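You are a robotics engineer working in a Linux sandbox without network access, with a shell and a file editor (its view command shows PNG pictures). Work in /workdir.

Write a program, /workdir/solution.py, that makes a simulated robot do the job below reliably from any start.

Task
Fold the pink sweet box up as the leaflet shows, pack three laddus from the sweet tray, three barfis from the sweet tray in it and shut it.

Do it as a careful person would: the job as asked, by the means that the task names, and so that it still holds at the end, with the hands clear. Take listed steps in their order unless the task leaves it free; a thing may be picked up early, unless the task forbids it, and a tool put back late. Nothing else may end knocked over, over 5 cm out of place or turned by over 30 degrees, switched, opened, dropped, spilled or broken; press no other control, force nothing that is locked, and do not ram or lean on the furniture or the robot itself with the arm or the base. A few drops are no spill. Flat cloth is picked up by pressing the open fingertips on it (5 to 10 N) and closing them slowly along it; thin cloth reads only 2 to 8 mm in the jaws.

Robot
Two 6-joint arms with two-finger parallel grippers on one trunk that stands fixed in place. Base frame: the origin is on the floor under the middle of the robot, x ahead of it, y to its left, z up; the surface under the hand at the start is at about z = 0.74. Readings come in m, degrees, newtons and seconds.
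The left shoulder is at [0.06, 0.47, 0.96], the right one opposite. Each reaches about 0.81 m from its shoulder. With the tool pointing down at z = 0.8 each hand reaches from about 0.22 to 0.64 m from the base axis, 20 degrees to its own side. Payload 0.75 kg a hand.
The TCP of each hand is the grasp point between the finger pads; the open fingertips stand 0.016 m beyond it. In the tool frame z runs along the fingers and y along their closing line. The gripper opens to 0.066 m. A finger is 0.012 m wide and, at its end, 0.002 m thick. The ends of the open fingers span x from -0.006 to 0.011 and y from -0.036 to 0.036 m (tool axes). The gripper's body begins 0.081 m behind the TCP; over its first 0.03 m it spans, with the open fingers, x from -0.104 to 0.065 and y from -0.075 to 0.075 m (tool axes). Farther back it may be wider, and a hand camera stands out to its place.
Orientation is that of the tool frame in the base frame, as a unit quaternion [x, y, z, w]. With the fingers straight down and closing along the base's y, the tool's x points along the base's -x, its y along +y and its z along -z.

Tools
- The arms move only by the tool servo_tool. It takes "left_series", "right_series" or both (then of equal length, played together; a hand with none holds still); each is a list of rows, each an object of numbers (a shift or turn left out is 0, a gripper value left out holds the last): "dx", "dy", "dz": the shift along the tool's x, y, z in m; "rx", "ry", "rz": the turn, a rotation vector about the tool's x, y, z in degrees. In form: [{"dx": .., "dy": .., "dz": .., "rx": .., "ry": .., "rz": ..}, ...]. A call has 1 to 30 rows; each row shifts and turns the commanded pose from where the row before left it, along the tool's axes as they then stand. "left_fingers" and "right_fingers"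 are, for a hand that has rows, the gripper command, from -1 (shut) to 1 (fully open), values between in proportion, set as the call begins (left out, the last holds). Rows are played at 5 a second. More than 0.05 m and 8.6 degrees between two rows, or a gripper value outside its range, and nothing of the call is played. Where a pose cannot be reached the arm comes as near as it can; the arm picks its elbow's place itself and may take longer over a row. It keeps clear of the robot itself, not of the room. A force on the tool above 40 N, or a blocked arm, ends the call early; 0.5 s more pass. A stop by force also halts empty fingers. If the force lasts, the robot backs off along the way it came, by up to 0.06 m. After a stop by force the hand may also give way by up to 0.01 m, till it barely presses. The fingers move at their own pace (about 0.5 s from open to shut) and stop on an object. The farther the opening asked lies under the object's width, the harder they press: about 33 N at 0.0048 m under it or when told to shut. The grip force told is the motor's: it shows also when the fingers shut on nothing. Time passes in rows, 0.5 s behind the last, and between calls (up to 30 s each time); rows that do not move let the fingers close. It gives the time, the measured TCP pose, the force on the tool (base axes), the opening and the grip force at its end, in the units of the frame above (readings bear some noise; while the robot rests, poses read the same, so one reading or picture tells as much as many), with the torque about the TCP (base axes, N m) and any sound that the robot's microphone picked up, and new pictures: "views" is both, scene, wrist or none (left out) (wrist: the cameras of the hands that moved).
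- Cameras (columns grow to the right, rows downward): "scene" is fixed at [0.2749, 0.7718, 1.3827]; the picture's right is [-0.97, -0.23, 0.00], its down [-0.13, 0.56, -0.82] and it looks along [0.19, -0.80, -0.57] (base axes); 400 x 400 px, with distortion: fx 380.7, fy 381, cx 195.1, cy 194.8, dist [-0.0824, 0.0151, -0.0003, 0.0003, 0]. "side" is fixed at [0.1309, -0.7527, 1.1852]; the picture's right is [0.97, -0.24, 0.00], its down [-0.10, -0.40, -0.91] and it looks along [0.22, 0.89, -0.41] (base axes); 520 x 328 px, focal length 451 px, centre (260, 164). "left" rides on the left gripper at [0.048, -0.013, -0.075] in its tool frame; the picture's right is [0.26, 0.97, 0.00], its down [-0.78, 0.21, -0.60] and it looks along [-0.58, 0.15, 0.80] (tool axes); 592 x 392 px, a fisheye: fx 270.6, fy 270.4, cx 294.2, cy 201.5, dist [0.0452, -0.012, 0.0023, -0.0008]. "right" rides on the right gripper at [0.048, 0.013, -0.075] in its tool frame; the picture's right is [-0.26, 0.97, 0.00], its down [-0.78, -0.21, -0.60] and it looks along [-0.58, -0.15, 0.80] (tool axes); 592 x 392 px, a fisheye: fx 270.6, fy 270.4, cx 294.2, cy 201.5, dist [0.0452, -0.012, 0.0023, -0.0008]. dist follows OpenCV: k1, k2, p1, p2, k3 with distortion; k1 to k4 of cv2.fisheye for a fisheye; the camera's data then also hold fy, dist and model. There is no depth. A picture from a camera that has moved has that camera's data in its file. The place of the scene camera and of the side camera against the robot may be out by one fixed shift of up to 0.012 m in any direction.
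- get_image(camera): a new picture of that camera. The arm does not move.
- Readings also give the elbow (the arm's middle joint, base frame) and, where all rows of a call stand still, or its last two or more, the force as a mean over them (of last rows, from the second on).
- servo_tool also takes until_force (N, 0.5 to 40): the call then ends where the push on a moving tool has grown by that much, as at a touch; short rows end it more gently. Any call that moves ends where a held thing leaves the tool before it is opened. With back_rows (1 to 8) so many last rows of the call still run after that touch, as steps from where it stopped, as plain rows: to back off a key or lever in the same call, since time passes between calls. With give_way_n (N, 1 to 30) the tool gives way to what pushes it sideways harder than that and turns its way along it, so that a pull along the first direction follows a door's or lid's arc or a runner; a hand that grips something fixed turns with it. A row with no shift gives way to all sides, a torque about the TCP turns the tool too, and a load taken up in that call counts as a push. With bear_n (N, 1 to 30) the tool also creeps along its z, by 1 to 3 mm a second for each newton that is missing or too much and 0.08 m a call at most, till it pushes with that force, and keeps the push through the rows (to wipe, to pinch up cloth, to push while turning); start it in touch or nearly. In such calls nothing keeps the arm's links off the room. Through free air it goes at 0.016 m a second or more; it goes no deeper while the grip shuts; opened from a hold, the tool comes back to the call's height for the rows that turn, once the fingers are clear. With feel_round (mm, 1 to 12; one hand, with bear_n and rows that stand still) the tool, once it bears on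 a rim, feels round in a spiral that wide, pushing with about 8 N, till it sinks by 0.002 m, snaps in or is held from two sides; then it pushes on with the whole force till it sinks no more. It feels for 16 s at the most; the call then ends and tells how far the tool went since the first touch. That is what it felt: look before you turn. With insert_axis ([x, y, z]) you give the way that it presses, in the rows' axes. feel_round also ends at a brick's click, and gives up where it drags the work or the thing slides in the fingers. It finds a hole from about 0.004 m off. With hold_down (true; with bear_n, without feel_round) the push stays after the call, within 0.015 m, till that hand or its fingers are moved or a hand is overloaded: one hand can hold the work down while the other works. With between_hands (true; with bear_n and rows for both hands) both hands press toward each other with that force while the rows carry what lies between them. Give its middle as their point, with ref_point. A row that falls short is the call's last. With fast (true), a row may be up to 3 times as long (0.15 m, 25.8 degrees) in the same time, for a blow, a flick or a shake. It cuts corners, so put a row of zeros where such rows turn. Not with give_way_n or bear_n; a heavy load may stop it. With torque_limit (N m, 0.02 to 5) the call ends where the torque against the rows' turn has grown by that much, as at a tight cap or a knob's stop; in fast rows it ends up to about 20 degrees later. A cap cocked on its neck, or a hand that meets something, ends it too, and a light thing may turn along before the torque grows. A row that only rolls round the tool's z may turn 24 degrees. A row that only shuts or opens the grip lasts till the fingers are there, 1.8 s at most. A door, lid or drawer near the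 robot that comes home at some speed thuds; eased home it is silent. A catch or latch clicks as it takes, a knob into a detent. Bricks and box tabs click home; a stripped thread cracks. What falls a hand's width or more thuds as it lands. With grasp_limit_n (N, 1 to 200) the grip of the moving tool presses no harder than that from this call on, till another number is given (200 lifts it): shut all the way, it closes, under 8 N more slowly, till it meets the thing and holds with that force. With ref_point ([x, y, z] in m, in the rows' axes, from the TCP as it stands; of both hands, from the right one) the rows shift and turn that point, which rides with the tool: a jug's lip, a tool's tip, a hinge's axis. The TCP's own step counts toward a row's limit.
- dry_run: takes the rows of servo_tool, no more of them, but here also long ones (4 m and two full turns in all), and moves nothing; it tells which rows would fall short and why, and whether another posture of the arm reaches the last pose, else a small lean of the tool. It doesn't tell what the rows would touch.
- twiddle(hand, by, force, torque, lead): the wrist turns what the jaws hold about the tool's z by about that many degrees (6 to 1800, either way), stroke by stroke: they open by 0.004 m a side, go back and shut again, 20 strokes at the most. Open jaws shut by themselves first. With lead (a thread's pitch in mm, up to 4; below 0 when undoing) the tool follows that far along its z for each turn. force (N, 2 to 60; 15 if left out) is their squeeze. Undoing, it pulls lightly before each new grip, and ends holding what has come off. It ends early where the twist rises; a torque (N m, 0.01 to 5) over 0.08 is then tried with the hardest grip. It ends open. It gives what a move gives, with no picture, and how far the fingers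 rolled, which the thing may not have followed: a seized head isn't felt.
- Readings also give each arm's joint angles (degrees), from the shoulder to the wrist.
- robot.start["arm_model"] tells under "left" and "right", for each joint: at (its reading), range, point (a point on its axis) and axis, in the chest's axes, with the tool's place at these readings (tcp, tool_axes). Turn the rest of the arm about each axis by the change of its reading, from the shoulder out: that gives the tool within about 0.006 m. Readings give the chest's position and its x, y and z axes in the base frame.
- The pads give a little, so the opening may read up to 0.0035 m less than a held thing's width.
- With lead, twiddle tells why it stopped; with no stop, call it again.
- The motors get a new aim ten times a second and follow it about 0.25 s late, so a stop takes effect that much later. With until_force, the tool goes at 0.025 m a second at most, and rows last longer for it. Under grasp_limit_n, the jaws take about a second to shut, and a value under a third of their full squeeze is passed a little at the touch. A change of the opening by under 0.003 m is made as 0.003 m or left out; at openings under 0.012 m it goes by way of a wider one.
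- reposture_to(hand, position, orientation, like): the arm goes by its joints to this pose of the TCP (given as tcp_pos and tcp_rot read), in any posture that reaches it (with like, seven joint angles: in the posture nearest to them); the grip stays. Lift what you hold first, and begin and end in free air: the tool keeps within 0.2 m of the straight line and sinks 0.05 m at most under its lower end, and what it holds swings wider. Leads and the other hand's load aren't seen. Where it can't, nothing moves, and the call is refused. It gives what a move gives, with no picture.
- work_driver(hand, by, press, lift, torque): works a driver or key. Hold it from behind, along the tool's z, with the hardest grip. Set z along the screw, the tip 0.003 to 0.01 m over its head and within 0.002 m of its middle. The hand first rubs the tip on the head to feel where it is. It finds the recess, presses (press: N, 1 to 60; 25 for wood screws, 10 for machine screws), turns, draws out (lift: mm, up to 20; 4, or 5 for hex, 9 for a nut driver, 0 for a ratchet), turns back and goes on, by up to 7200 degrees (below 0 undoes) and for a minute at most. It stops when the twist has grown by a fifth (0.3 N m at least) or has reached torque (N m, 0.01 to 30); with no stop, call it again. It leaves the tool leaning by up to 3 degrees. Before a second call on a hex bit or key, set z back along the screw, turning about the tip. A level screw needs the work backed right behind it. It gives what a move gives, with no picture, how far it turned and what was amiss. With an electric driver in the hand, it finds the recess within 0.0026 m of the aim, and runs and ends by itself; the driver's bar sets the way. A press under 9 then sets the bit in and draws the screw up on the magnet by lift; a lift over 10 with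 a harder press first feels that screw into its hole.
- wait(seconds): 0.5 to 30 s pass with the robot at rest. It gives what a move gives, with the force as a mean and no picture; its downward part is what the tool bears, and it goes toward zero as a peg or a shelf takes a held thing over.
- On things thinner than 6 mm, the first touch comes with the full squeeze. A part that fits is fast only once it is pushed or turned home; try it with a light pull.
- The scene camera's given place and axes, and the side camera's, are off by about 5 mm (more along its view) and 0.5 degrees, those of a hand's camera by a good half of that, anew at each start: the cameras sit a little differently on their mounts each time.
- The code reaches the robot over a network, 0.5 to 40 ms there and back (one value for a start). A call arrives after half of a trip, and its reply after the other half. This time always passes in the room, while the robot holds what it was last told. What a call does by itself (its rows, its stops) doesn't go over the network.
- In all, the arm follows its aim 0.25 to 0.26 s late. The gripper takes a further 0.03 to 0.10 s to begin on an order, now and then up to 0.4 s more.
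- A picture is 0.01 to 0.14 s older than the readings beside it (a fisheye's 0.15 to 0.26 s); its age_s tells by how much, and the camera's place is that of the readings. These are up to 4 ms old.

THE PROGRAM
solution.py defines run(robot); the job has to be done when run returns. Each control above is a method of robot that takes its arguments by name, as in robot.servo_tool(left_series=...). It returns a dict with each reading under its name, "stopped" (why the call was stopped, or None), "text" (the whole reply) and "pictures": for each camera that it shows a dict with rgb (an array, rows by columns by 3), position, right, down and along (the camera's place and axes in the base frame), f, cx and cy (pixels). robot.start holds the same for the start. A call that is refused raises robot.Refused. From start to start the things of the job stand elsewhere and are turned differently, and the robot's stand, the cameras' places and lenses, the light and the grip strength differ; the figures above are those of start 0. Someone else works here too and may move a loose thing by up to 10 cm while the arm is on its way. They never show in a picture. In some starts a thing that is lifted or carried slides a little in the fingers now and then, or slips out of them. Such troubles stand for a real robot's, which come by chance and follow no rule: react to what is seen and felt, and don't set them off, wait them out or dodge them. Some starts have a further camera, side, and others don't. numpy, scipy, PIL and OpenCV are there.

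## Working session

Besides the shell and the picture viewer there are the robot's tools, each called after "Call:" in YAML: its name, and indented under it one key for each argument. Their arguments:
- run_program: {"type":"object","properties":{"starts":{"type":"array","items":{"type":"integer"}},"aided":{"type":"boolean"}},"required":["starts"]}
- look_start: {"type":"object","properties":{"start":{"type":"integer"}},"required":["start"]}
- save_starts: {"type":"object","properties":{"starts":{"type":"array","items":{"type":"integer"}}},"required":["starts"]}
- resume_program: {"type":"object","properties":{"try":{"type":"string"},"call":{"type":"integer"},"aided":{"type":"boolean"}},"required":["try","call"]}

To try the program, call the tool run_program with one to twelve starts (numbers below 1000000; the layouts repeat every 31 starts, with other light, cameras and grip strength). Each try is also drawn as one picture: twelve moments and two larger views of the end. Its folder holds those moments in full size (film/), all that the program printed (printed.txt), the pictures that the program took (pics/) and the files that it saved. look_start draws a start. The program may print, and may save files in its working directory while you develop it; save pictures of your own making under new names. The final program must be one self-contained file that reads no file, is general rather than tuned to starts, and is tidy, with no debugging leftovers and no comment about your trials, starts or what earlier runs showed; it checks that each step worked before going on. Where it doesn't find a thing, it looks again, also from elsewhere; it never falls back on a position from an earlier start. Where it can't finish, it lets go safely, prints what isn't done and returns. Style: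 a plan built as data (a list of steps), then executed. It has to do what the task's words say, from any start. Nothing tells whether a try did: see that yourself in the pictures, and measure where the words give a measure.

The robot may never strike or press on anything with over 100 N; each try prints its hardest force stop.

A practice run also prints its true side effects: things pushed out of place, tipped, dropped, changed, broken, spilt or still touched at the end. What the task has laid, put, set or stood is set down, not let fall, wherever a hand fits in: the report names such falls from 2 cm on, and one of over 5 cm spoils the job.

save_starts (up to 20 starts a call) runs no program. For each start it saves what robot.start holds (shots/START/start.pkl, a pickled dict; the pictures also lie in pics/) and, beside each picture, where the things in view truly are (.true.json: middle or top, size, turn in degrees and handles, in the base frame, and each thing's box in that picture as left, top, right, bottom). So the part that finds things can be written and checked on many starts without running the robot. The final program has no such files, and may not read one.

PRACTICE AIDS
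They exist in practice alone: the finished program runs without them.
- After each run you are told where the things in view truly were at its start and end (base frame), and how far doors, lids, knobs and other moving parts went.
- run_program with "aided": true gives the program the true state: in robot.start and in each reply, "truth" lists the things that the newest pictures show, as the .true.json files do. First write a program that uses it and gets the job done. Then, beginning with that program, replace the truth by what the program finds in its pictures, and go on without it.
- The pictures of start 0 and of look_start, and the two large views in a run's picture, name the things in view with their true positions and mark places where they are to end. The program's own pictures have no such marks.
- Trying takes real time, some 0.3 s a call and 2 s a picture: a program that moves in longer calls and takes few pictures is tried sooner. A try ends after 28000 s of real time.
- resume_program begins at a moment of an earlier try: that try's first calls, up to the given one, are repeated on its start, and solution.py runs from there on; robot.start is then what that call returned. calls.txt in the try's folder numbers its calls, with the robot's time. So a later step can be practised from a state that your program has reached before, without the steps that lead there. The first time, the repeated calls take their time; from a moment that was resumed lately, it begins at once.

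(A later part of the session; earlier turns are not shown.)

```bash
cd /workdir && ls && wc -l src/*.py
```

```text
__pycache__
body.py
build
cal1.py
cal2.py
cam.py
core.py
d4.py
d5.py
dall.py
dall.txt
dev.py
dry.py
dry2.py
ed.py
exp
final.py
go
kin.py
last
lg
log.txt
mont.py
old
old2
ops.py
pics
plot.py
raw.pkl
runs
shots
sm
solution.py
src
st
start0
state.pkl
states
stub
t1.py
tr.py
v
vd.py
vis.py
zoom.py
  132 src/a_geometry.py
  118 src/b_arm.py
  127 src/c_shapes.py
  305 src/d_vision.py
  185 src/e_motion.py
  163 src/f_looking.py
  138 src/g_shifting.py
  358 src/h_folding.py
  171 src/i_packing.py
  115 src/j_plan.py
 1812 total
```

```bash
cd /workdir && cat src/a_geometry.py src/b_arm.py src/c_shapes.py
```

```text
"""Folds the pink sweet box, packs three laddus and three barfis in it and shuts it.

Lengths are in metres and angles in degrees, but joint angles are in radians and places on the
blank in millimetres. The box's frame lies on the table under the middle of its base, with X to
the right and Y toward the lid. Poses are 4 x 4 matrices.
"""
import re
from collections import namedtuple
from itertools import product

import cv2
import numpy as np
from scipy.optimize import least_squares
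from scipy.spatial import cKDTree
from scipy.spatial.transform import Rotation

MM = 0.001
X, Y, UP = np.eye(3)
NO_PUSH = np.zeros(3)
TABLE = 0.74


class Trouble(Exception):
    """A step cannot go on as planned."""


# ------------------------------------------------------------------------------------- geometry

def sin(degrees):
    return np.sin(np.radians(degrees))


def cos(degrees):
    return np.cos(np.radians(degrees))


def mm(*values):
    return np.array(values, float) * MM


def length(vectors):
    return np.linalg.norm(vectors, axis=-1)


def unit(vectors):
    vectors = np.asarray(vectors, float)
    return vectors / (length(vectors)[..., None] + 1e-12)


def ramp(value, low, high):
    return np.clip((value - low) / (high - low), 0, 1)


def wrap(degrees, period=360):
    return (degrees + period / 2) % period - period / 2


def rotation(vector):
    """The rotation matrix of a rotation vector in degrees."""
    return cv2.Rodrigues(np.radians(vector, dtype=float))[0]


def frame(axes=np.eye(3), origin=(0, 0, 0)):
    pose = np.eye(4)
    pose[:3, :3], pose[:3, 3] = axes, origin
    return pose


def inverse(pose):
    return frame(pose[:3, :3].T, -pose[:3, :3].T @ pose[:3, 3])


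def put(pose, points):
    return np.asarray(points, float) @ pose[:3, :3].T + pose[:3, 3]


def at(axes, place, point):
    """The pose with these axes that has its own `point` at `place`."""
    return frame(axes, place - axes @ point)


def shifted(pose, shift):
    return frame(origin=shift) @ pose


def about(centre, axis, degrees):
    return at(rotation(axis * degrees), centre, centre)


def on_table(x, y, yaw):
    return frame(rotation(UP * yaw), (x, y, TABLE))


def yaw_of(pose):
    return np.degrees(np.arctan2(pose[1, 0], pose[0, 0]))


def gap(start, end):
    """The shift and the rotation vector that lead from one pose to another."""
    turn = cv2.Rodrigues(end[:3, :3] @ start[:3, :3].T)[0].ravel()
    return np.r_[end[:3, 3] - start[:3, 3], np.degrees(turn)]


def is_near(pose, other, distance, degrees):
    step = gap(pose, other)
    return length(step[:3]) <= distance and length(step[3:]) <= degrees


def line(start, end, step, turn_step, point=np.zeros(3)):
    """Poses after `start` up to `end`, on which `point` goes straight."""
    first, last, turn = put(start, point), put(end, point), gap(start, end)[3:]
    count = max(1, int(np.ceil(max(length(last - first) / step, length(turn) / turn_step))))
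    return [at(rotation(turn * part) @ start[:3, :3], first + (last - first) * part, point)
            for part in np.arange(1, count + 1) / count]


def tool_axes(z, x):
    z = unit(z)
    x = unit(x - z * (z @ x))
    return np.c_[x, np.cross(z, x), z]


def leaning(spin, lean_x=0, lean_y=0):
    """Axes of a hand whose x runs at `spin` from X and which leans so far toward X and Y."""
    slope = np.tan(np.radians([lean_x, lean_y]))
    return tool_axes(-np.r_[slope, 1], np.array([cos(spin), sin(spin), 0]))


def grid(*spans, step):
    """Points that fill a block; each span is (low, high)."""
    ticks = [np.linspace(low, high, int((high - low) / step) + 2) for low, high in spans]
    return np.array(list(product(*ticks)))
# -------------------------------------------------------------------------------------- the arms

SHOULDER = {'left': np.array([0.06, 0.47, 0.96]), 'right': np.array([0.06, -0.47, 0.96])}
JOINT_AXES = (UP, Y, Y, UP, Y, UP)
LINKS = np.array([[0, 0, 0], [0.0595, 0, 0.3], [0, 0, 0.2], [0, 0, 0.1], [0, 0, 0.105],
                  [0, 0, 0.095]])
UPPER_ARM, FOREARM, HAND = np.hypot(0.0595, 0.3), 0.3, 0.2
ELBOW_SET = np.arctan2(0.0595, 0.3)
JOINT_LOW = np.radians([-170, -102, 26, -167, 15, -167])
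JOINT_HIGH = np.radians([170, 68, 175, 167, 116, 167])
DEAD_BAND = np.radians([0.05, 0.72, 0.40, 0.18, 0.2, 0.18])
STIFFNESS = np.array([68, 350, 380, 60, 90, 10.0])
SAG_PER_TORQUE = np.radians([0, 0.17, 0.08, 0.65, 0.8, 0])
LINK_MASSES = np.array([0, 0.8, 0.35, 0.4, 0.1, 0.7])
WIDE_OPEN = 0.066

# What the hands keep clear of: the robot's platform and the leaflet that leans at the far side.
PLATFORM_EDGE, PLATFORM_TOP = 0.18, 0.835
LEAFLET_FOOT, LEAFLET_LEAN = 0.625, 20
HAND_BODY = np.r_[grid((-0.045, 0.03), (-0.075, 0.075), (-0.12, -0.081), step=0.02),
                  grid((-0.125, -0.045), (-0.025, 0.025), (-0.15, -0.087), step=0.02),
                  grid((0.03, 0.065), (-0.03, 0.03), (-0.11, -0.07), step=0.02),
                  grid((-0.035, 0.035), (-0.04, 0.04), (-0.22, -0.12), step=0.03),
                  grid((-0.015, 0.015), (-0.02, 0.02), (-0.08, -0.01), step=0.03)]


def chain(arm, joints):
    """The tool's pose, and each joint's axis and place."""
    axes, place, joint_axes, places = np.eye(3), SHOULDER[arm], [], []
    for axis, link, angle in zip(JOINT_AXES, LINKS, np.degrees(joints)):
        joint_axes.append(axes @ axis)
        places.append(place)
        axes = axes @ rotation(axis * angle)
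        place = place + axes @ link
    return frame(axes, place), np.array(joint_axes), np.array(places)


def tool_pose(arm, joints):
    return chain(arm, joints)[0]


def joints_for(arm, pose):
    wrist = pose[:3, 3] - HAND * pose[:3, 2] - SHOULDER[arm]
    waist = np.arctan2(wrist[1], wrist[0])
    bend = np.arccos(np.clip((wrist @ wrist - UPPER_ARM ** 2 - FOREARM ** 2)
                             / (2 * UPPER_ARM * FOREARM), -1, 1))
    shoulder = (np.arctan2(length(wrist[:2]), wrist[2]) - ELBOW_SET
                - np.arctan2(FOREARM * np.sin(bend), UPPER_ARM + FOREARM * np.cos(bend)))
    elbow = bend + ELBOW_SET
    forearm = rotation(UP * np.degrees(waist)) @ rotation(Y * np.degrees(shoulder + elbow))
    rest = forearm.T @ pose[:3, :3]
    return np.array([waist, shoulder, elbow, np.arctan2(rest[1, 2], rest[0, 2]),
                     np.arccos(np.clip(rest[2, 2], -1, 1)), np.arctan2(rest[2, 1], -rest[2, 0])])


def sag(arm, joints):
    """How far the joints give under the arm's own weight."""
    pose, axes, places = chain(arm, joints)
    middles = np.r_[(places[:-1] + places[1:]) / 2, [put(pose, [-0.01, 0, -0.11])]]
    weights = np.outer(LINK_MASSES, -9.81 * UP)
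    torques = [np.cross(middles[j:] - places[j], weights[j:]).sum(0) @ axes[j] for j in range(6)]
    return SAG_PER_TORQUE * torques


def joint_path(arm, start, end):
    """Tool poses, a row apart, on the straight way between two postures."""
    count = 1
    while True:
        poses = [tool_pose(arm, joints) for joints in np.linspace(start, end, count + 1)]
        steps = np.array([gap(*pair) for pair in zip(poses, poses[1:])])
        excess = max(length(steps[:, :3]).max() / 0.035, length(steps[:, 3:]).max() / 7.5,
                     np.degrees(np.abs(end - start).max()) / count / 12)
        if excess <= 1:
            return poses[1:]
        count = int(np.ceil(count * excess))


def room(arm, poses):
    """What a path leaves to spare at joints and obstacles: the least of degrees and millimetres."""
    joints = np.array([joints_for(arm, pose) for pose in poses])
    jump = np.abs(np.diff(joints, axis=0)).max(initial=0)
    x, _, z = np.concatenate([put(pose, HAND_BODY) for pose in poses]).T
    platform = np.maximum(x - PLATFORM_EDGE, z - PLATFORM_TOP).min()
    leaflet = ((LEAFLET_FOOT - x) * cos(LEAFLET_LEAN) + (z - TABLE) * sin(LEAFLET_LEAN)).min()
    spare = min((joints - JOINT_LOW).min(), (JOINT_HIGH - joints).min(), np.pi / 2 - jump)
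    return min(np.degrees(spare), min(platform, leaflet) / MM - 12)


def arms_apart(left_pose, right_pose):
    """The least distance between the two hands and forearms."""
    clouds = []
    for arm, pose in (('left', left_pose), ('right', right_pose)):
        places = chain(arm, joints_for(arm, pose))[2]
        forearm = np.linspace(places[2], places[4], 12)[:, None] + 0.035 * np.r_[np.eye(3), -np.eye(3)]
        clouds.append(np.r_[put(pose, HAND_BODY), forearm.reshape(-1, 3)])
    return cKDTree(clouds[0]).query(clouds[1])[0].min()


def tip(finger=0, opening=0.0):
    """The end of the finger on the tool's -y or +y side, or the middle between both (0)."""
    return np.array([0.0035, finger * opening / 2, 0.014])


def low_corner(axes, finger=0, opening=0.0):
    """The point of a fingertip that meets a level surface first."""
    return tip(finger, opening) + X * np.clip(-30 * axes[2, 0], -1, 1) * 0.004


def finger_thickness(height):
    return 0.003 + 0.39 * height


def finger_surface(finger, opening):
    height = np.arange(0, 0.075, 0.002)
    edges = (-0.0015 - 0.40 * height, 0.0035 - 0.06 * height, 0.0085 + 0.28 * height)
    faces = (0 * height, finger_thickness(height))
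    return np.concatenate([np.c_[x, finger * (opening / 2 + y), 0.014 - height]
                           for x, y in product(edges, faces)])
# ------------------------------------------------------------------------------------ the things

class Panel:
    """A convex sheet that turns about a crease of its parent; given as it lies in the blank."""

    def __init__(self, parent, pivot, axis, corners):
        corners = np.array(corners, np.float32)
        if cv2.contourArea(corners, oriented=True) < 0:
            corners = corners[::-1]
        self.parent, self.pivot, self.axis = parent, mm(*pivot, 0), np.r_[axis, 0.0]
        self.corners = np.c_[corners * MM, np.zeros(len(corners))]
        self.sides = np.roll(self.corners, -1, axis=0) - self.corners
        self.normals = np.cross(unit(self.sides), UP)
        self.rim = self.rim_points(0.02)[0]

    def rim_points(self, step, phase=0.0):
        """Points round the rim and the side that each lies on."""
        counts = np.maximum(length(self.sides) // step, 1).astype(int)
        side = np.repeat(np.arange(len(counts)), counts)
        part = np.concatenate([(np.arange(count) + phase) / count for count in counts])
        return self.corners[side] + part[:, None] * self.sides[side], side

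    def outside(self, points):
        """How far these points lie outside the rim (below 0: inside)."""
        return (points @ self.normals.T - (self.corners * self.normals).sum(1)).max(-1)


class Shape:
    """Hinged panels of one colour, the first of which lies level at `height` over the table."""

    def __init__(self, colour, height, thickness, panels):
        self.colour, self.height, self.thickness, self.panels = colour, height, thickness, panels
        rows = []
        for index, panel in enumerate(panels.values()):
            points, side = panel.rim_points(0.005, 0.5)
            rows.append((np.full(len(side), index), points, panel.normals[side]))
        self.edge_panel, self.edge_points, self.edge_normals = map(np.concatenate, zip(*rows))

    def frames(self, angles):
        frames = {}
        for name, panel in self.panels.items():
            if panel.parent is None:
                frames[name] = frame(origin=UP * self.height)
            else:
                frames[name] = frames[panel.parent] @ about(panel.pivot, panel.axis, angles[name])
        return frames

    def rims(self, angles):
        frames = self.frames(angles)
        return [put(frames[name], panel.rim) for name, panel in self.panels.items()]

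    def points(self, pose, angles):
        return put(pose, np.concatenate(self.rims(angles)))

    def crease(self, name, angles):
        """A point on a panel's crease and the axis about which the panel folds."""
        panel = self.panels[name]
        parent = self.frames(angles)[panel.parent]
        return put(parent, panel.pivot), parent[:3, :3] @ panel.axis

    def depths(self, frames, eye, targets, margin):
        """How far behind each target its line of sight meets each panel (inf: not at all)."""
        depths = []
        for name, panel in self.panels.items():
            into = inverse(frames[name])
            start = put(into, eye)
            rays = put(into, targets) - start
            part = -start[2] / (rays[:, 2] + 1e-12)
            met = (part > 0) & (panel.outside(start + part[:, None] * rays) < margin)
            depths.append(np.where(met, (part - 1) * length(rays), np.inf))
        return np.array(depths)


CARD = 0.0028
SIGN = {'left': -1, 'right': 1}
OTHER = {'left': 'right', 'right': 'left'}


def box_panels():
    def strip(half_width, start, end):
        return [(-half_width, start), (half_width, start), (half_width, end), (-half_width, end)]

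    panels = {
        'base': Panel(None, (0, 0), (1, 0), strip(91.5, -69, 69)),
        'front': Panel('base', (0, -69), (-1, 0), strip(91.5, -114, -69)),
        'top': Panel('front', (0, -114), (-1, 0), strip(88, -120.8, -114)),
        'inner': Panel('top', (0, -120.8), (-1, 0), strip(88, -165, -120.8)),
        'back': Panel('base', (0, 69), (1, 0), strip(91.5, 69, 114)),
        'lid': Panel('back', (0, 114), (1, 0), strip(86.8, 114, 242)),
        'tuck': Panel('lid', (0, 242), (1, 0), [(-82, 242), (82, 242), (72, 281), (-72, 281)]),
    }
    wall = [(91.5, -65.7), (136.5, -65.7), (136.5, 65.7), (91.5, 65.7)]
    front_ear = [(94.5, -65.7), (94.5, -126), (126, -126), (135, -109), (135, -65.7)]
    back_ear = [(94.5, 65.7), (94.5, 117), (126, 117), (135, 99), (135, 65.7)]
    wing = [(86.8, 119), (104, 127), (117, 143), (125, 162), (125, 222), (86.8, 238)]
    for side, sign in SIGN.items():
        mirror = np.array([sign, 1])
        panels[f'{side} side'] = Panel('base', (sign * 91.5, 0), (0, -sign), wall * mirror)
        panels[f'{side} front ear'] = Panel(f'{side} side', (0, -65.7), (-1, 0), front_ear * mirror)
        panels[f'{side} back ear'] = Panel(f'{side} side', (0, 65.7), (1, 0), back_ear * mirror)
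        panels[f'{side} wing'] = Panel('lid', (sign * 86.8, 0), (0, -sign), wing * mirror)
    return panels


def rounded_rectangle(half_width, half_length, radius):
    return [((half_width - radius) * np.sign(cos(middle)) + radius * cos(angle),
             (half_length - radius) * np.sign(sin(middle)) + radius * sin(angle))
            for middle in (45, 135, 225, 315) for angle in np.linspace(middle - 45, middle + 45, 4)]


BOX = Shape('card', CARD / 2, CARD, box_panels())
FLAT = {name: 0.0 for name in BOX.panels}
BLANK_MIDDLE = mm(0, 58, 0)
INSIDE = mm(80, 54)

TRAY = Shape('tray', 0.013, 0.002,
             {'rim': Panel(None, (0, 0), (1, 0), rounded_rectangle(85, 125, 18))})
TRAY_FLOOR = 0.004

# A sweet: its height, how high the fingertips take it, and points whose hull is its outline.
Kind = namedtuple('Kind', 'height grip hull')
KINDS = {
    'laddu': Kind(0.033, 0.0095, unit(grid((-1, 1), (-1, 1), (-1, 1), step=0.45)) * mm(17.5, 17.5, 16.5)
                  + mm(0, 0, 16.5)),
    'barfi': Kind(0.020, 0.0045, grid((-0.018, 0.018), (-0.018, 0.018), (0, 0.02), step=1)),
}
Sweet = namedtuple('Sweet', 'kind pose')
```

```bash
cd /workdir && cat src/e_motion.py src/f_looking.py src/g_shifting.py
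```

```text
# ---------------------------------------------------------------------------------------- moving

ROWS_PER_CALL = 30
DOWN = leaning(180)
Move = namedtuple('Move', 'path opening push', defaults=(None, None))


def as_rows(commands):
    steps = [gap(np.eye(4), inverse(start) @ end) for start, end in zip(commands, commands[1:])]
    return [dict(zip(('dx', 'dy', 'dz', 'rx', 'ry', 'rz'), map(float, step))) for step in steps]


class Hand:
    """One arm. The poses and forces that it takes and gives are in the box's frame."""

    def __init__(self, job, name):
        self.job, self.name, self.sign = job, name, SIGN[name]
        self.offsets, self.mount = np.zeros(6), np.eye(4)
        self.point, self.bias = tip(), np.zeros(6)
        self.settle()

    def settle(self):
        """Aims at where the arm is now, with no push."""
        read = joints_for(self.name, self.read_pose())
        self.command = tool_pose(self.name, read - sag(self.name, read))
        self.aim, self.lead, self.give, self.push = read + self.offsets, np.zeros(6), np.zeros(6), NO_PUSH

    def renew(self, command):
        """Tells the robot a commanded pose outright, since a stop makes it drop those of both arms."""
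        self.job.reply = self.job.robot.reposture_to(
            hand=self.name, position=command[:3, 3].tolist(), like=list(self.reading('joint angles')),
            orientation=Rotation.from_matrix(command[:3, :3]).as_quat().tolist())

    def reading(self, name):
        return self.job.reply[f'{self.name}_{name}']

    def read_pose(self):
        return frame(Rotation.from_quat(self.reading('tcp_rot')).as_matrix(), self.reading('tcp_pos'))

    def joints(self):
        return joints_for(self.name, self.read_pose()) + self.offsets

    def pose(self):
        return self.job.local(tool_pose(self.name, self.joints()))

    def goal(self):
        return self.job.local(tool_pose(self.name, self.aim))

    def miss(self):
        return put(self.pose(), self.point) - put(self.goal(), self.point)

    def at(self, axes, place):
        return at(axes, place, self.point)

    def told_mount(self):
        return inverse(self.read_pose()) @ camera_pose(self.job.reply['pictures'][self.name])

    def view(self):
        tool = tool_pose(self.name, self.joints())
        fingers = [put(tool, finger_surface(finger, self.reading('opening'))) for finger in (-1, 1)]
        return View(self.job.reply['pictures'][self.name], tool @ self.told_mount() @ self.mount, fingers)

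    def pushes(self, move):
        """The force for each pose of a move; a single force is built up along the way."""
        last = self.push @ self.job.box[:3, :3]
        push = last if move.push is None else np.asarray(move.push, float)
        return push if push.ndim == 2 else np.linspace(last, push, len(move.path) + 1)[1:]

    def commands(self, path, pushes):
        """Poses that lead the soft joints by what their sag, their friction and the push take up."""
        commands = [self.command]
        for pose, push in zip(path, pushes):
            pose, self.push = self.job.box @ pose, self.job.box[:3, :3] @ push
            joints = joints_for(self.name, pose)
            _, axes, places = chain(self.name, joints)
            give = (np.cross(put(pose, self.point) - places, self.push) * axes).sum(1) / STIFFNESS
            self.lead = np.clip(self.lead + 8 * (joints - self.aim) + 3 * (give - self.give),
                                -DEAD_BAND, DEAD_BAND)
            self.aim, self.give = joints, give
            asked = joints - self.offsets + self.lead + self.bias + give - sag(self.name, joints)
            commands += line(commands[-1], tool_pose(self.name, asked), 0.045, 8.2)
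        self.command = commands[-1]
        return commands

    def straight(self, poses, step=0.01):
        path = [self.goal()]
        for pose in poses:
            path += line(path[-1], pose, step, 6, self.point)
        return path[1:]

    def by_joints(self, pose):
        end = joints_for(self.name, self.job.box @ pose)
        return [self.job.local(step) for step in joint_path(self.name, self.aim, end)]

    def move(self, path, opening=None, push=None, **options):
        self.job.play({self: Move(path, opening, push)}, **options)

    def through(self, poses, step=0.01, **options):
        self.move(self.straight(poses, step), **options)

    def swing(self, pose, **options):
        self.move(self.by_joints(pose), free=True, **options)

    def stay(self, rows, **options):
        self.move([self.goal()] * rows, **options)

    def rise(self, height):
        if length(self.push) > 8:
            self.stay(2, push=NO_PUSH)
        self.through([shifted(self.goal(), UP * height)], 0.02, push=NO_PUSH)

    def let_go(self, opening, back):
        """Opens the fingers and draws them back along their length."""
        self.stay(2, opening=opening, push=NO_PUSH)
        self.through([self.goal() @ frame(origin=-UP * back)], 0.02)

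    def grip(self, least, most, rows=3, **options):
        self.stay(rows, opening=0, **options)
        self.check_hold(least, most)

    def check_hold(self, least, most=WIDE_OPEN):
        if not least <= self.reading('opening') <= most:
            raise Trouble(f'the {self.name} hand does not hold what it should')


class Job:
    """The robot, and what is known of the things on the table."""

    def __init__(self, robot):
        self.robot, self.reply = robot, robot.start
        self.box, self.angles = on_table(0, 0, 0), dict(FLAT)
        self.tray = self.tray_home = None
        self.packed, self.sightings, self.sounds, self.in_step = [], [], '', False
        self.hands = {name: Hand(self, name) for name in SIGN}
        self.left, self.right = self.hands.values()

    def local(self, pose):
        return inverse(self.box) @ pose

    def panel(self, name, **angles):
        return BOX.frames({**self.angles, **angles})[name]

    def wait(self, seconds):
        self.reply = self.robot.wait(seconds=seconds)

    def play(self, moves, free=False, look=False, holding=False, **options):
        """Plays the moves of one or both hands together.

        free: they end in free air, so that what they miss by can be made up for from now on.
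        look: the hands come to rest and take pictures. holding: a lost hold is trouble.
        """
        if not self.in_step:
            for hand in self.hands.values():
                hand.settle()
                hand.renew(hand.command)
            self.in_step = True
        series = {hand: hand.commands(move.path, hand.pushes(move)) for hand, move in moves.items()}
        count, done = max(map(len, series.values())) - 1 + (2 if look else 0), 0
        for hand, move in moves.items():
            series[hand] += [hand.command] * (count + 1 - len(series[hand]))
            if move.opening is not None:
                options[f'{hand.name}_fingers'] = float(np.clip(2 * move.opening / WIDE_OPEN - 1, -1, 1))
        self.in_step = False
        while done < count:
            last = min(done + ROWS_PER_CALL, count)
            self.reply = self.robot.servo_tool(
                **{f'{hand.name}_series': as_rows(poses[done:last + 1]) for hand, poses in series.items()},
                **options, **({'views': 'wrist'} if look and last == count else {}))
            self.sounds += str(self.reply.get('heard') or '')
            stopped = self.reply['stopped']
            if any('out of reach' in name for name in self.reply):
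                raise Trouble('a pose is out of reach')
            if stopped:
                row = re.search(r'row (\d+).*held thing', stopped)
                if holding or not row:
                    raise Trouble(stopped)
                last = done + int(row[1])
                for hand in self.hands.values():
                    hand.renew(series[hand][last] if hand in series else hand.command)
                if last == count and look:
                    last -= 1
            done = last
        self.in_step = True
        for hand in moves if free else ():
            hand.bias = np.clip(hand.bias + 0.5 * (hand.aim - hand.joints()), -0.03, 0.03)
# --------------------------------------------------------------------------------------- looking

# The direction, in tool axes, in which a hand's camera sees best past the fingers.
CLEAR_SIGHT = unit([-0.40, 0, 0.92])
CAMERA_PLACE = np.array([0.048, 0, -0.075])
WORK_MIDDLE = np.array([0.35, 0.10, 0.77])

# Places of the left and the right camera from which the box is watched; the first are the hands' home.
WATCH_POSTS = (((0.28, 0.31, 1.03), (0.28, -0.15, 1.03)),
               ((0.25, 0.21, 1.10), (0.25, -0.04, 1.10)),
               ((0.36, 0.36, 1.06), (0.36, -0.12, 1.06)))

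# Places of a hand's camera, and headings, from which the flat blank is sighted.
SURVEY_POSTS = {
    'left': (((0.24, 0.14, 1.08), 0), ((0.42, 0.30, 1.02), -110), ((0.33, 0.02, 1.00), 50),
             ((0.44, 0.14, 0.99), 100), ((0.30, 0.30, 0.97), -50)),
    'right': (((0.25, 0.00, 1.08), 10), ((0.44, -0.06, 1.04), 100), ((0.32, 0.05, 0.98), -30),
              ((0.34, -0.14, 1.00), 70), ((0.40, 0.03, 1.00), 140)),
}
OFFSET_SPREAD = np.radians([2, 1.5, 1.5, 4, 2, 4])
MOUNT_SPREAD = np.repeat([0.003, 0.3], 3)
POSE_NOISE = np.repeat([0.0007, 0.15], 3)
Sighting = namedtuple('Sighting', 'hand joints mount camera weights round')


def aimed(eye, target, heading):
    """The pose of a hand whose camera is at `eye` and sees the target, its fingers toward `heading`."""
    away = -np.array([cos(heading), sin(heading), 0])
    axes = tool_axes(np.subtract(target, eye), away) @ tool_axes(CLEAR_SIGHT, X).T
    return at(axes, np.asarray(eye), CAMERA_PLACE)


def post_pose(job, hand, post=0):
    return job.local(aimed(WATCH_POSTS[post][hand.name == 'right'], WORK_MIDDLE, 0))


def go_home(job, hand):
    hand.swing(post_pose(job, hand), opening=WIDE_OPEN)


def watch(job, post=0):
    job.play({hand: Move(hand.by_joints(post_pose(job, hand, post)), WIDE_OPEN)
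              for hand in job.hands.values()}, free=True, look=True)
    return [hand.view() for hand in job.hands.values()]


def level(pose):
    return on_table(*pose[:2, 3], yaw_of(pose))


def adopt(job, fit):
    job.box, job.angles = fit.pose, fit.angles


def inspect(job, ranges=None):
    """Takes both hands clear and finds the box, and the angles of the creases in `ranges`."""
    for post in range(len(WATCH_POSTS)):
        views = watch(job, post)
        fit = fit_box(views, level(job.box), job.angles, ranges or {})
        if not is_good(fit):
            fits = [fit_box(views, pose, job.angles, ranges or {})
                    for pose in search_box(views, job.angles)]
            fit = max([fit, *fits], key=lambda one: one.matched * one.support)
        if is_good(fit):
            adopt(job, fit)
            if post:
                watch(job)
            return
    raise Trouble('the box is not to be seen')


def sight_box(job, hand):
    """Makes sure where the box is, from the picture that this hand has just taken near it."""
    fit = fit_edges([hand.view()], BOX, job.box, job.angles, loose_creases(job.angles), (16, 10, 6, 4, 3),
                    (0.005, 1.5))
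    if is_good(fit) and is_near(fit.pose, job.box, 0.012, 6):
        job.box = fit.pose
    elif not any(length(each.push) > 8 for each in job.hands.values()):
        raise Trouble('the box is not where it was')


def hover(job, hand, pose, opening):
    """Takes a hand to a pose near the box, as the box is seen from there."""
    hand.swing(pose, opening=opening, look=True)
    sight_box(job, hand)
    if not is_near(hand.goal(), pose, 0.004, 2):
        hand.through([pose], free=True, look=True)


def find_blank(job):
    """Finds the flat blank roughly, with cameras that are not yet calibrated."""
    for post in (None, *range(len(WATCH_POSTS))):
        views = watch(job, post) if post is not None else [
            View(picture, camera_pose(picture)) for picture in job.reply.get('pictures', {}).values()]
        fits = [fit_camera(view, pose) for view in views for pose in search_box([view], FLAT)]
        fits = [fit for fit in fits if is_good(fit) and fit.matched >= 80]
        if fits:
            job.box = max(fits, key=lambda fit: fit.matched * fit.support).pose
            return
    raise Trouble('the blank is not to be seen')


def sight_blank(job, hand, number):
    """Pictures of the blank from several postures, each with the camera's pose in the box's frame."""
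    sightings, middle = [], put(job.box, BLANK_MIDDLE)
    for eye, heading in SURVEY_POSTS[hand.name]:
        poses = [aimed(eye, middle, heading + turn) for turn in (0, 25, -25, 50, -50)]
        for pose in [pose for pose in poses if room(hand.name, [pose]) > 0][:1]:
            hand.swing(job.local(pose), opening=WIDE_OPEN, look=True)
            fit = fit_camera(hand.view(), job.box)
            if is_good(fit) and fit.matched >= 60:
                spread = 4 * np.linalg.inv(fit.information)[3:, 3:] + np.diag(POSE_NOISE ** 2)
                sightings.append(Sighting(hand.name, hand.joints() - hand.offsets, hand.told_mount(),
                                          inverse(fit.pose) @ fit.cameras[0],
                                          np.linalg.cholesky(np.linalg.inv(spread)).T, number))
    go_home(job, hand)
    return sightings


def solve_arms(sightings, box):
    """Joint offsets and camera mounts that fit all sightings, the box's last pose, and the misfit."""
    rounds = sightings[-1].round + 1

    def state(x):
        arms = {name: (part[:6] * OFFSET_SPREAD, frame(rotation(part[9:] * MOUNT_SPREAD[3:]),
                                                       part[6:9] * MOUNT_SPREAD[:3]))
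                for name, part in zip(SIGN, x[:24].reshape(2, 12))}
        return arms, [on_table(*place) for place in x[24:].reshape(rounds, 3) * [MM, MM, 1]]

    def misses(x):
        arms, boxes = state(x)
        return np.concatenate([x[:24]] + [
            one.weights @ gap(boxes[one.round] @ one.camera, tool_pose(
                one.hand, one.joints + arms[one.hand][0]) @ one.mount @ arms[one.hand][1])
            for one in sightings])

    places = np.tile([*box[:2, 3] / MM, yaw_of(box)], (rounds, 1))
    for one in sightings:
        seen = tool_pose(one.hand, one.joints) @ one.mount @ inverse(one.camera)
        places[one.round] = *seen[:2, 3] / MM, yaw_of(seen)
    rough = least_squares(misses, np.r_[np.zeros(24), places.ravel()])
    fine = least_squares(misses, rough.x, loss='soft_l1', f_scale=2)
    arms, boxes = state(fine.x)
    return arms, boxes[-1], np.sqrt(np.mean(fine.fun[24:] ** 2))


def survey(job):
    """Calibrates both arms on the flat blank, which must have lain still meanwhile."""
    number = job.sightings[-1].round + 1 if job.sightings else 0
    if not job.sightings:
        find_blank(job)
        watch(job)
    new = [sight_blank(job, hand, number) for hand in job.hands.values()]
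    if min(map(len, new)) < 3:
        raise Trouble('the blank was not seen often enough')
    sightings = job.sightings + new[0] + new[1]
    arms, box, misfit = solve_arms(sightings, job.box)
    if misfit > 2.5:
        raise Trouble('the pictures of the blank do not agree')
    job.sightings, job.box = sightings, box
    for name, hand in job.hands.items():
        hand.aim = hand.aim - hand.offsets + arms[name][0]
        hand.offsets, hand.mount = arms[name]
# -------------------------------------------------------------------------- bringing the box about

WORK_RIGHT_EDGE = -0.085
WALL_GRIP_HEIGHT = 22
FRONT_WALL_MIDDLE = -65.6


def kept_clear(job, pose):
    """This pose of the box, shifted so that it keeps off the leaflet and the tray."""
    x, y, _ = BOX.points(pose, job.angles).T
    return shifted(pose, (min(LEAFLET_FOOT - x.max(), 0), max(WORK_RIGHT_EDGE - y.min(), 0), 0))


def blank_spot(place):
    """The spot nearest to this place where a fingertip stands well on the flat blank."""
    spots = grid((-0.125, 0.125), (-0.15, 0.27), (0, 0), step=0.005)[::2]
    spots = spots[np.any([panel.outside(spots) < -0.009 for panel in BOX.panels.values()], axis=0)]
    return spots[length(spots - place).argmin()] + UP * 0.0033


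def pressing_pose(job, hand, place, motions):
    """A pose that presses on the blank near this place and can follow its motions; else None."""
    spot, halfway = blank_spot(place), job.box @ motions[len(motions) // 2]
    inward = unit(put(inverse(halfway), SHOULDER[hand.name])[:2] - spot[:2])
    for lean, spin in product((12, 22, 3, 32), (0, 30, -30)):
        axes = leaning(np.degrees(np.arctan2(inward[1], inward[0])) + spin, *inward * lean)
        pose = at(axes, spot, low_corner(axes))
        if room(hand.name, [job.box @ motion @ pose for motion in (np.eye(4), *motions[::3], motions[-1])]) > 0:
            return pose
    return None


def two_presses(job, motions):
    """Poses in which both hands press on the blank, well apart; None if there are none."""
    halfway = job.box @ motions[len(motions) // 2]
    toward = unit((put(inverse(halfway), SHOULDER['right']) - BLANK_MIDDLE) * [1, 1, 0])
    for spread, turn in product((0.125, 0.105, 0.15), (0, 25, -25)):
        arm = rotation(UP * turn) @ toward * spread
        poses = {hand: pressing_pose(job, hand, BLANK_MIDDLE + arm * hand.sign, motions)
                 for hand in job.hands.values()}
        if all(pose is not None for pose in poses.values()) and all(
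                arms_apart(*(job.box @ motion @ pose for pose in poses.values())) > 0.03
                for motion in (np.eye(4), motions[-1])):
            return poses
    return None


def plan_stroke(job, site):
    """Motions of the flat blank toward its site, and the poses of the hands that press on it."""
    def motions_with(turn):
        goal = at(rotation(UP * (yaw_of(job.box) + turn)), put(site, BLANK_MIDDLE), BLANK_MIDDLE)
        return line(np.eye(4), job.local(kept_clear(job, goal)), 0.006, 1.5, BLANK_MIDDLE)

    turn = wrap(yaw_of(site) - yaw_of(job.box))
    for most in (48, 30, 15):
        motions = motions_with(turn / (abs(turn) // most + 1))
        poses = two_presses(job, motions)
        if poses is not None:
            return motions, poses
    motions = motions_with(0)
    pose = pressing_pose(job, job.left, BLANK_MIDDLE, motions)
    if pose is None:
        raise Trouble('the blank is out of reach')
    return motions, {job.left: pose}


def slide_blank(job, site):
    """Fingertips press on the flat blank and take it along."""
    press = 12
    motions, poses = plan_stroke(job, site)
    for hand, pose in poses.items():
        hand.point = low_corner(pose[:3, :3])
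        hover(job, hand, shifted(pose, UP * 0.07), 0)
        hand.through([pose])
        hand.stay(3, push=-UP * press)
    moves = {}
    for hand in poses:
        path = [motion @ hand.goal() for motion in motions]
        ahead = np.diff([put(pose, hand.point) for pose in (hand.goal(), *path)], axis=0)
        moves[hand] = Move(path, None, press * (0.35 * ahead / (length(ahead)[:, None] + 1e-4) - UP))
    job.play(moves)
    job.box = job.box @ motions[-1]
    job.play({hand: Move([hand.goal()] * 2, None, NO_PUSH) for hand in poses})
    job.play({hand: Move(hand.straight([shifted(hand.goal(), UP * 0.07)], 0.02)) for hand in poses})


def wall_pose(wall, spin, tilt=0):
    if wall == 'front':
        return at(leaning(spin, tilt, 0), mm(0, FRONT_WALL_MIDDLE, WALL_GRIP_HEIGHT), tip())
    return at(leaning(spin, 0, tilt), mm(92 * SIGN[wall.split()[0]], 0, WALL_GRIP_HEIGHT), tip())


def take_wall(job, hand, wall, pose):
    """Pinches a standing wall from above; a side that leans out is drawn upright."""
    hand.point = tip()
    outward = X * np.sign(pose[0, 3]) * 0.035 * cos(job.angles[wall]) * (wall != 'front')
    hover(job, hand, shifted(pose, outward + UP * 0.063), 0.038)
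    hand.through([shifted(pose, outward), pose], free=wall == 'front')
    hand.grip(0.001, 0.014)


def reachable_part(arm, poses):
    """How many of these poses the arm can go through, one after the other."""
    return next((index for index in range(len(poses))
                 if room(arm, poses[max(index - 1, 0):index + 1]) < 0), len(poses))


def shift_box(job, site):
    """Takes the box by a wall as far toward its site as one grip allows."""
    route = [kept_clear(job, pose) for pose in line(job.box, site, 0.008, 2.5)]
    route = [job.box, *line(job.box, route[0], 0.008, 2.5), *route[1:]]
    if job.angles['inner'] > 70:
        grips = product(job.hands.values(), ['front'], (0, 15, -15), (180, 0))
    else:
        walls = [wall for wall in ('right side', 'left side') if job.angles[wall] > 55]
        grips = product(job.hands.values(), walls, (0, 15, -15), (-90, 90))
    options = [(hand, wall, wall_pose(wall, spin, tilt)) for hand, wall, tilt, spin in grips]
    parts = [reachable_part(hand.name, [place @ pose for place in route]) for hand, _, pose in options]
    if max(parts, default=0) < min(len(route), 5):
        raise Trouble('the box is out of reach')
    hand, wall, pose = options[np.argmax(parts)]
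    take_wall(job, hand, wall, pose)
    route, held = route[1:max(parts)], hand.goal()
    hand.move([job.local(place) @ held for place in route])
    job.box = route[-1]
    hand.let_go(0.03, 0.06)


def bring(job, site):
    for _ in range(8):
        if is_near(job.box, site, 0.012, 5):
            return
        if max(job.angles.values()) > 55:
            shift_box(job, site)
        else:
            slide_blank(job, site)
        inspect(job)
    raise Trouble('the box does not get to its place')
```

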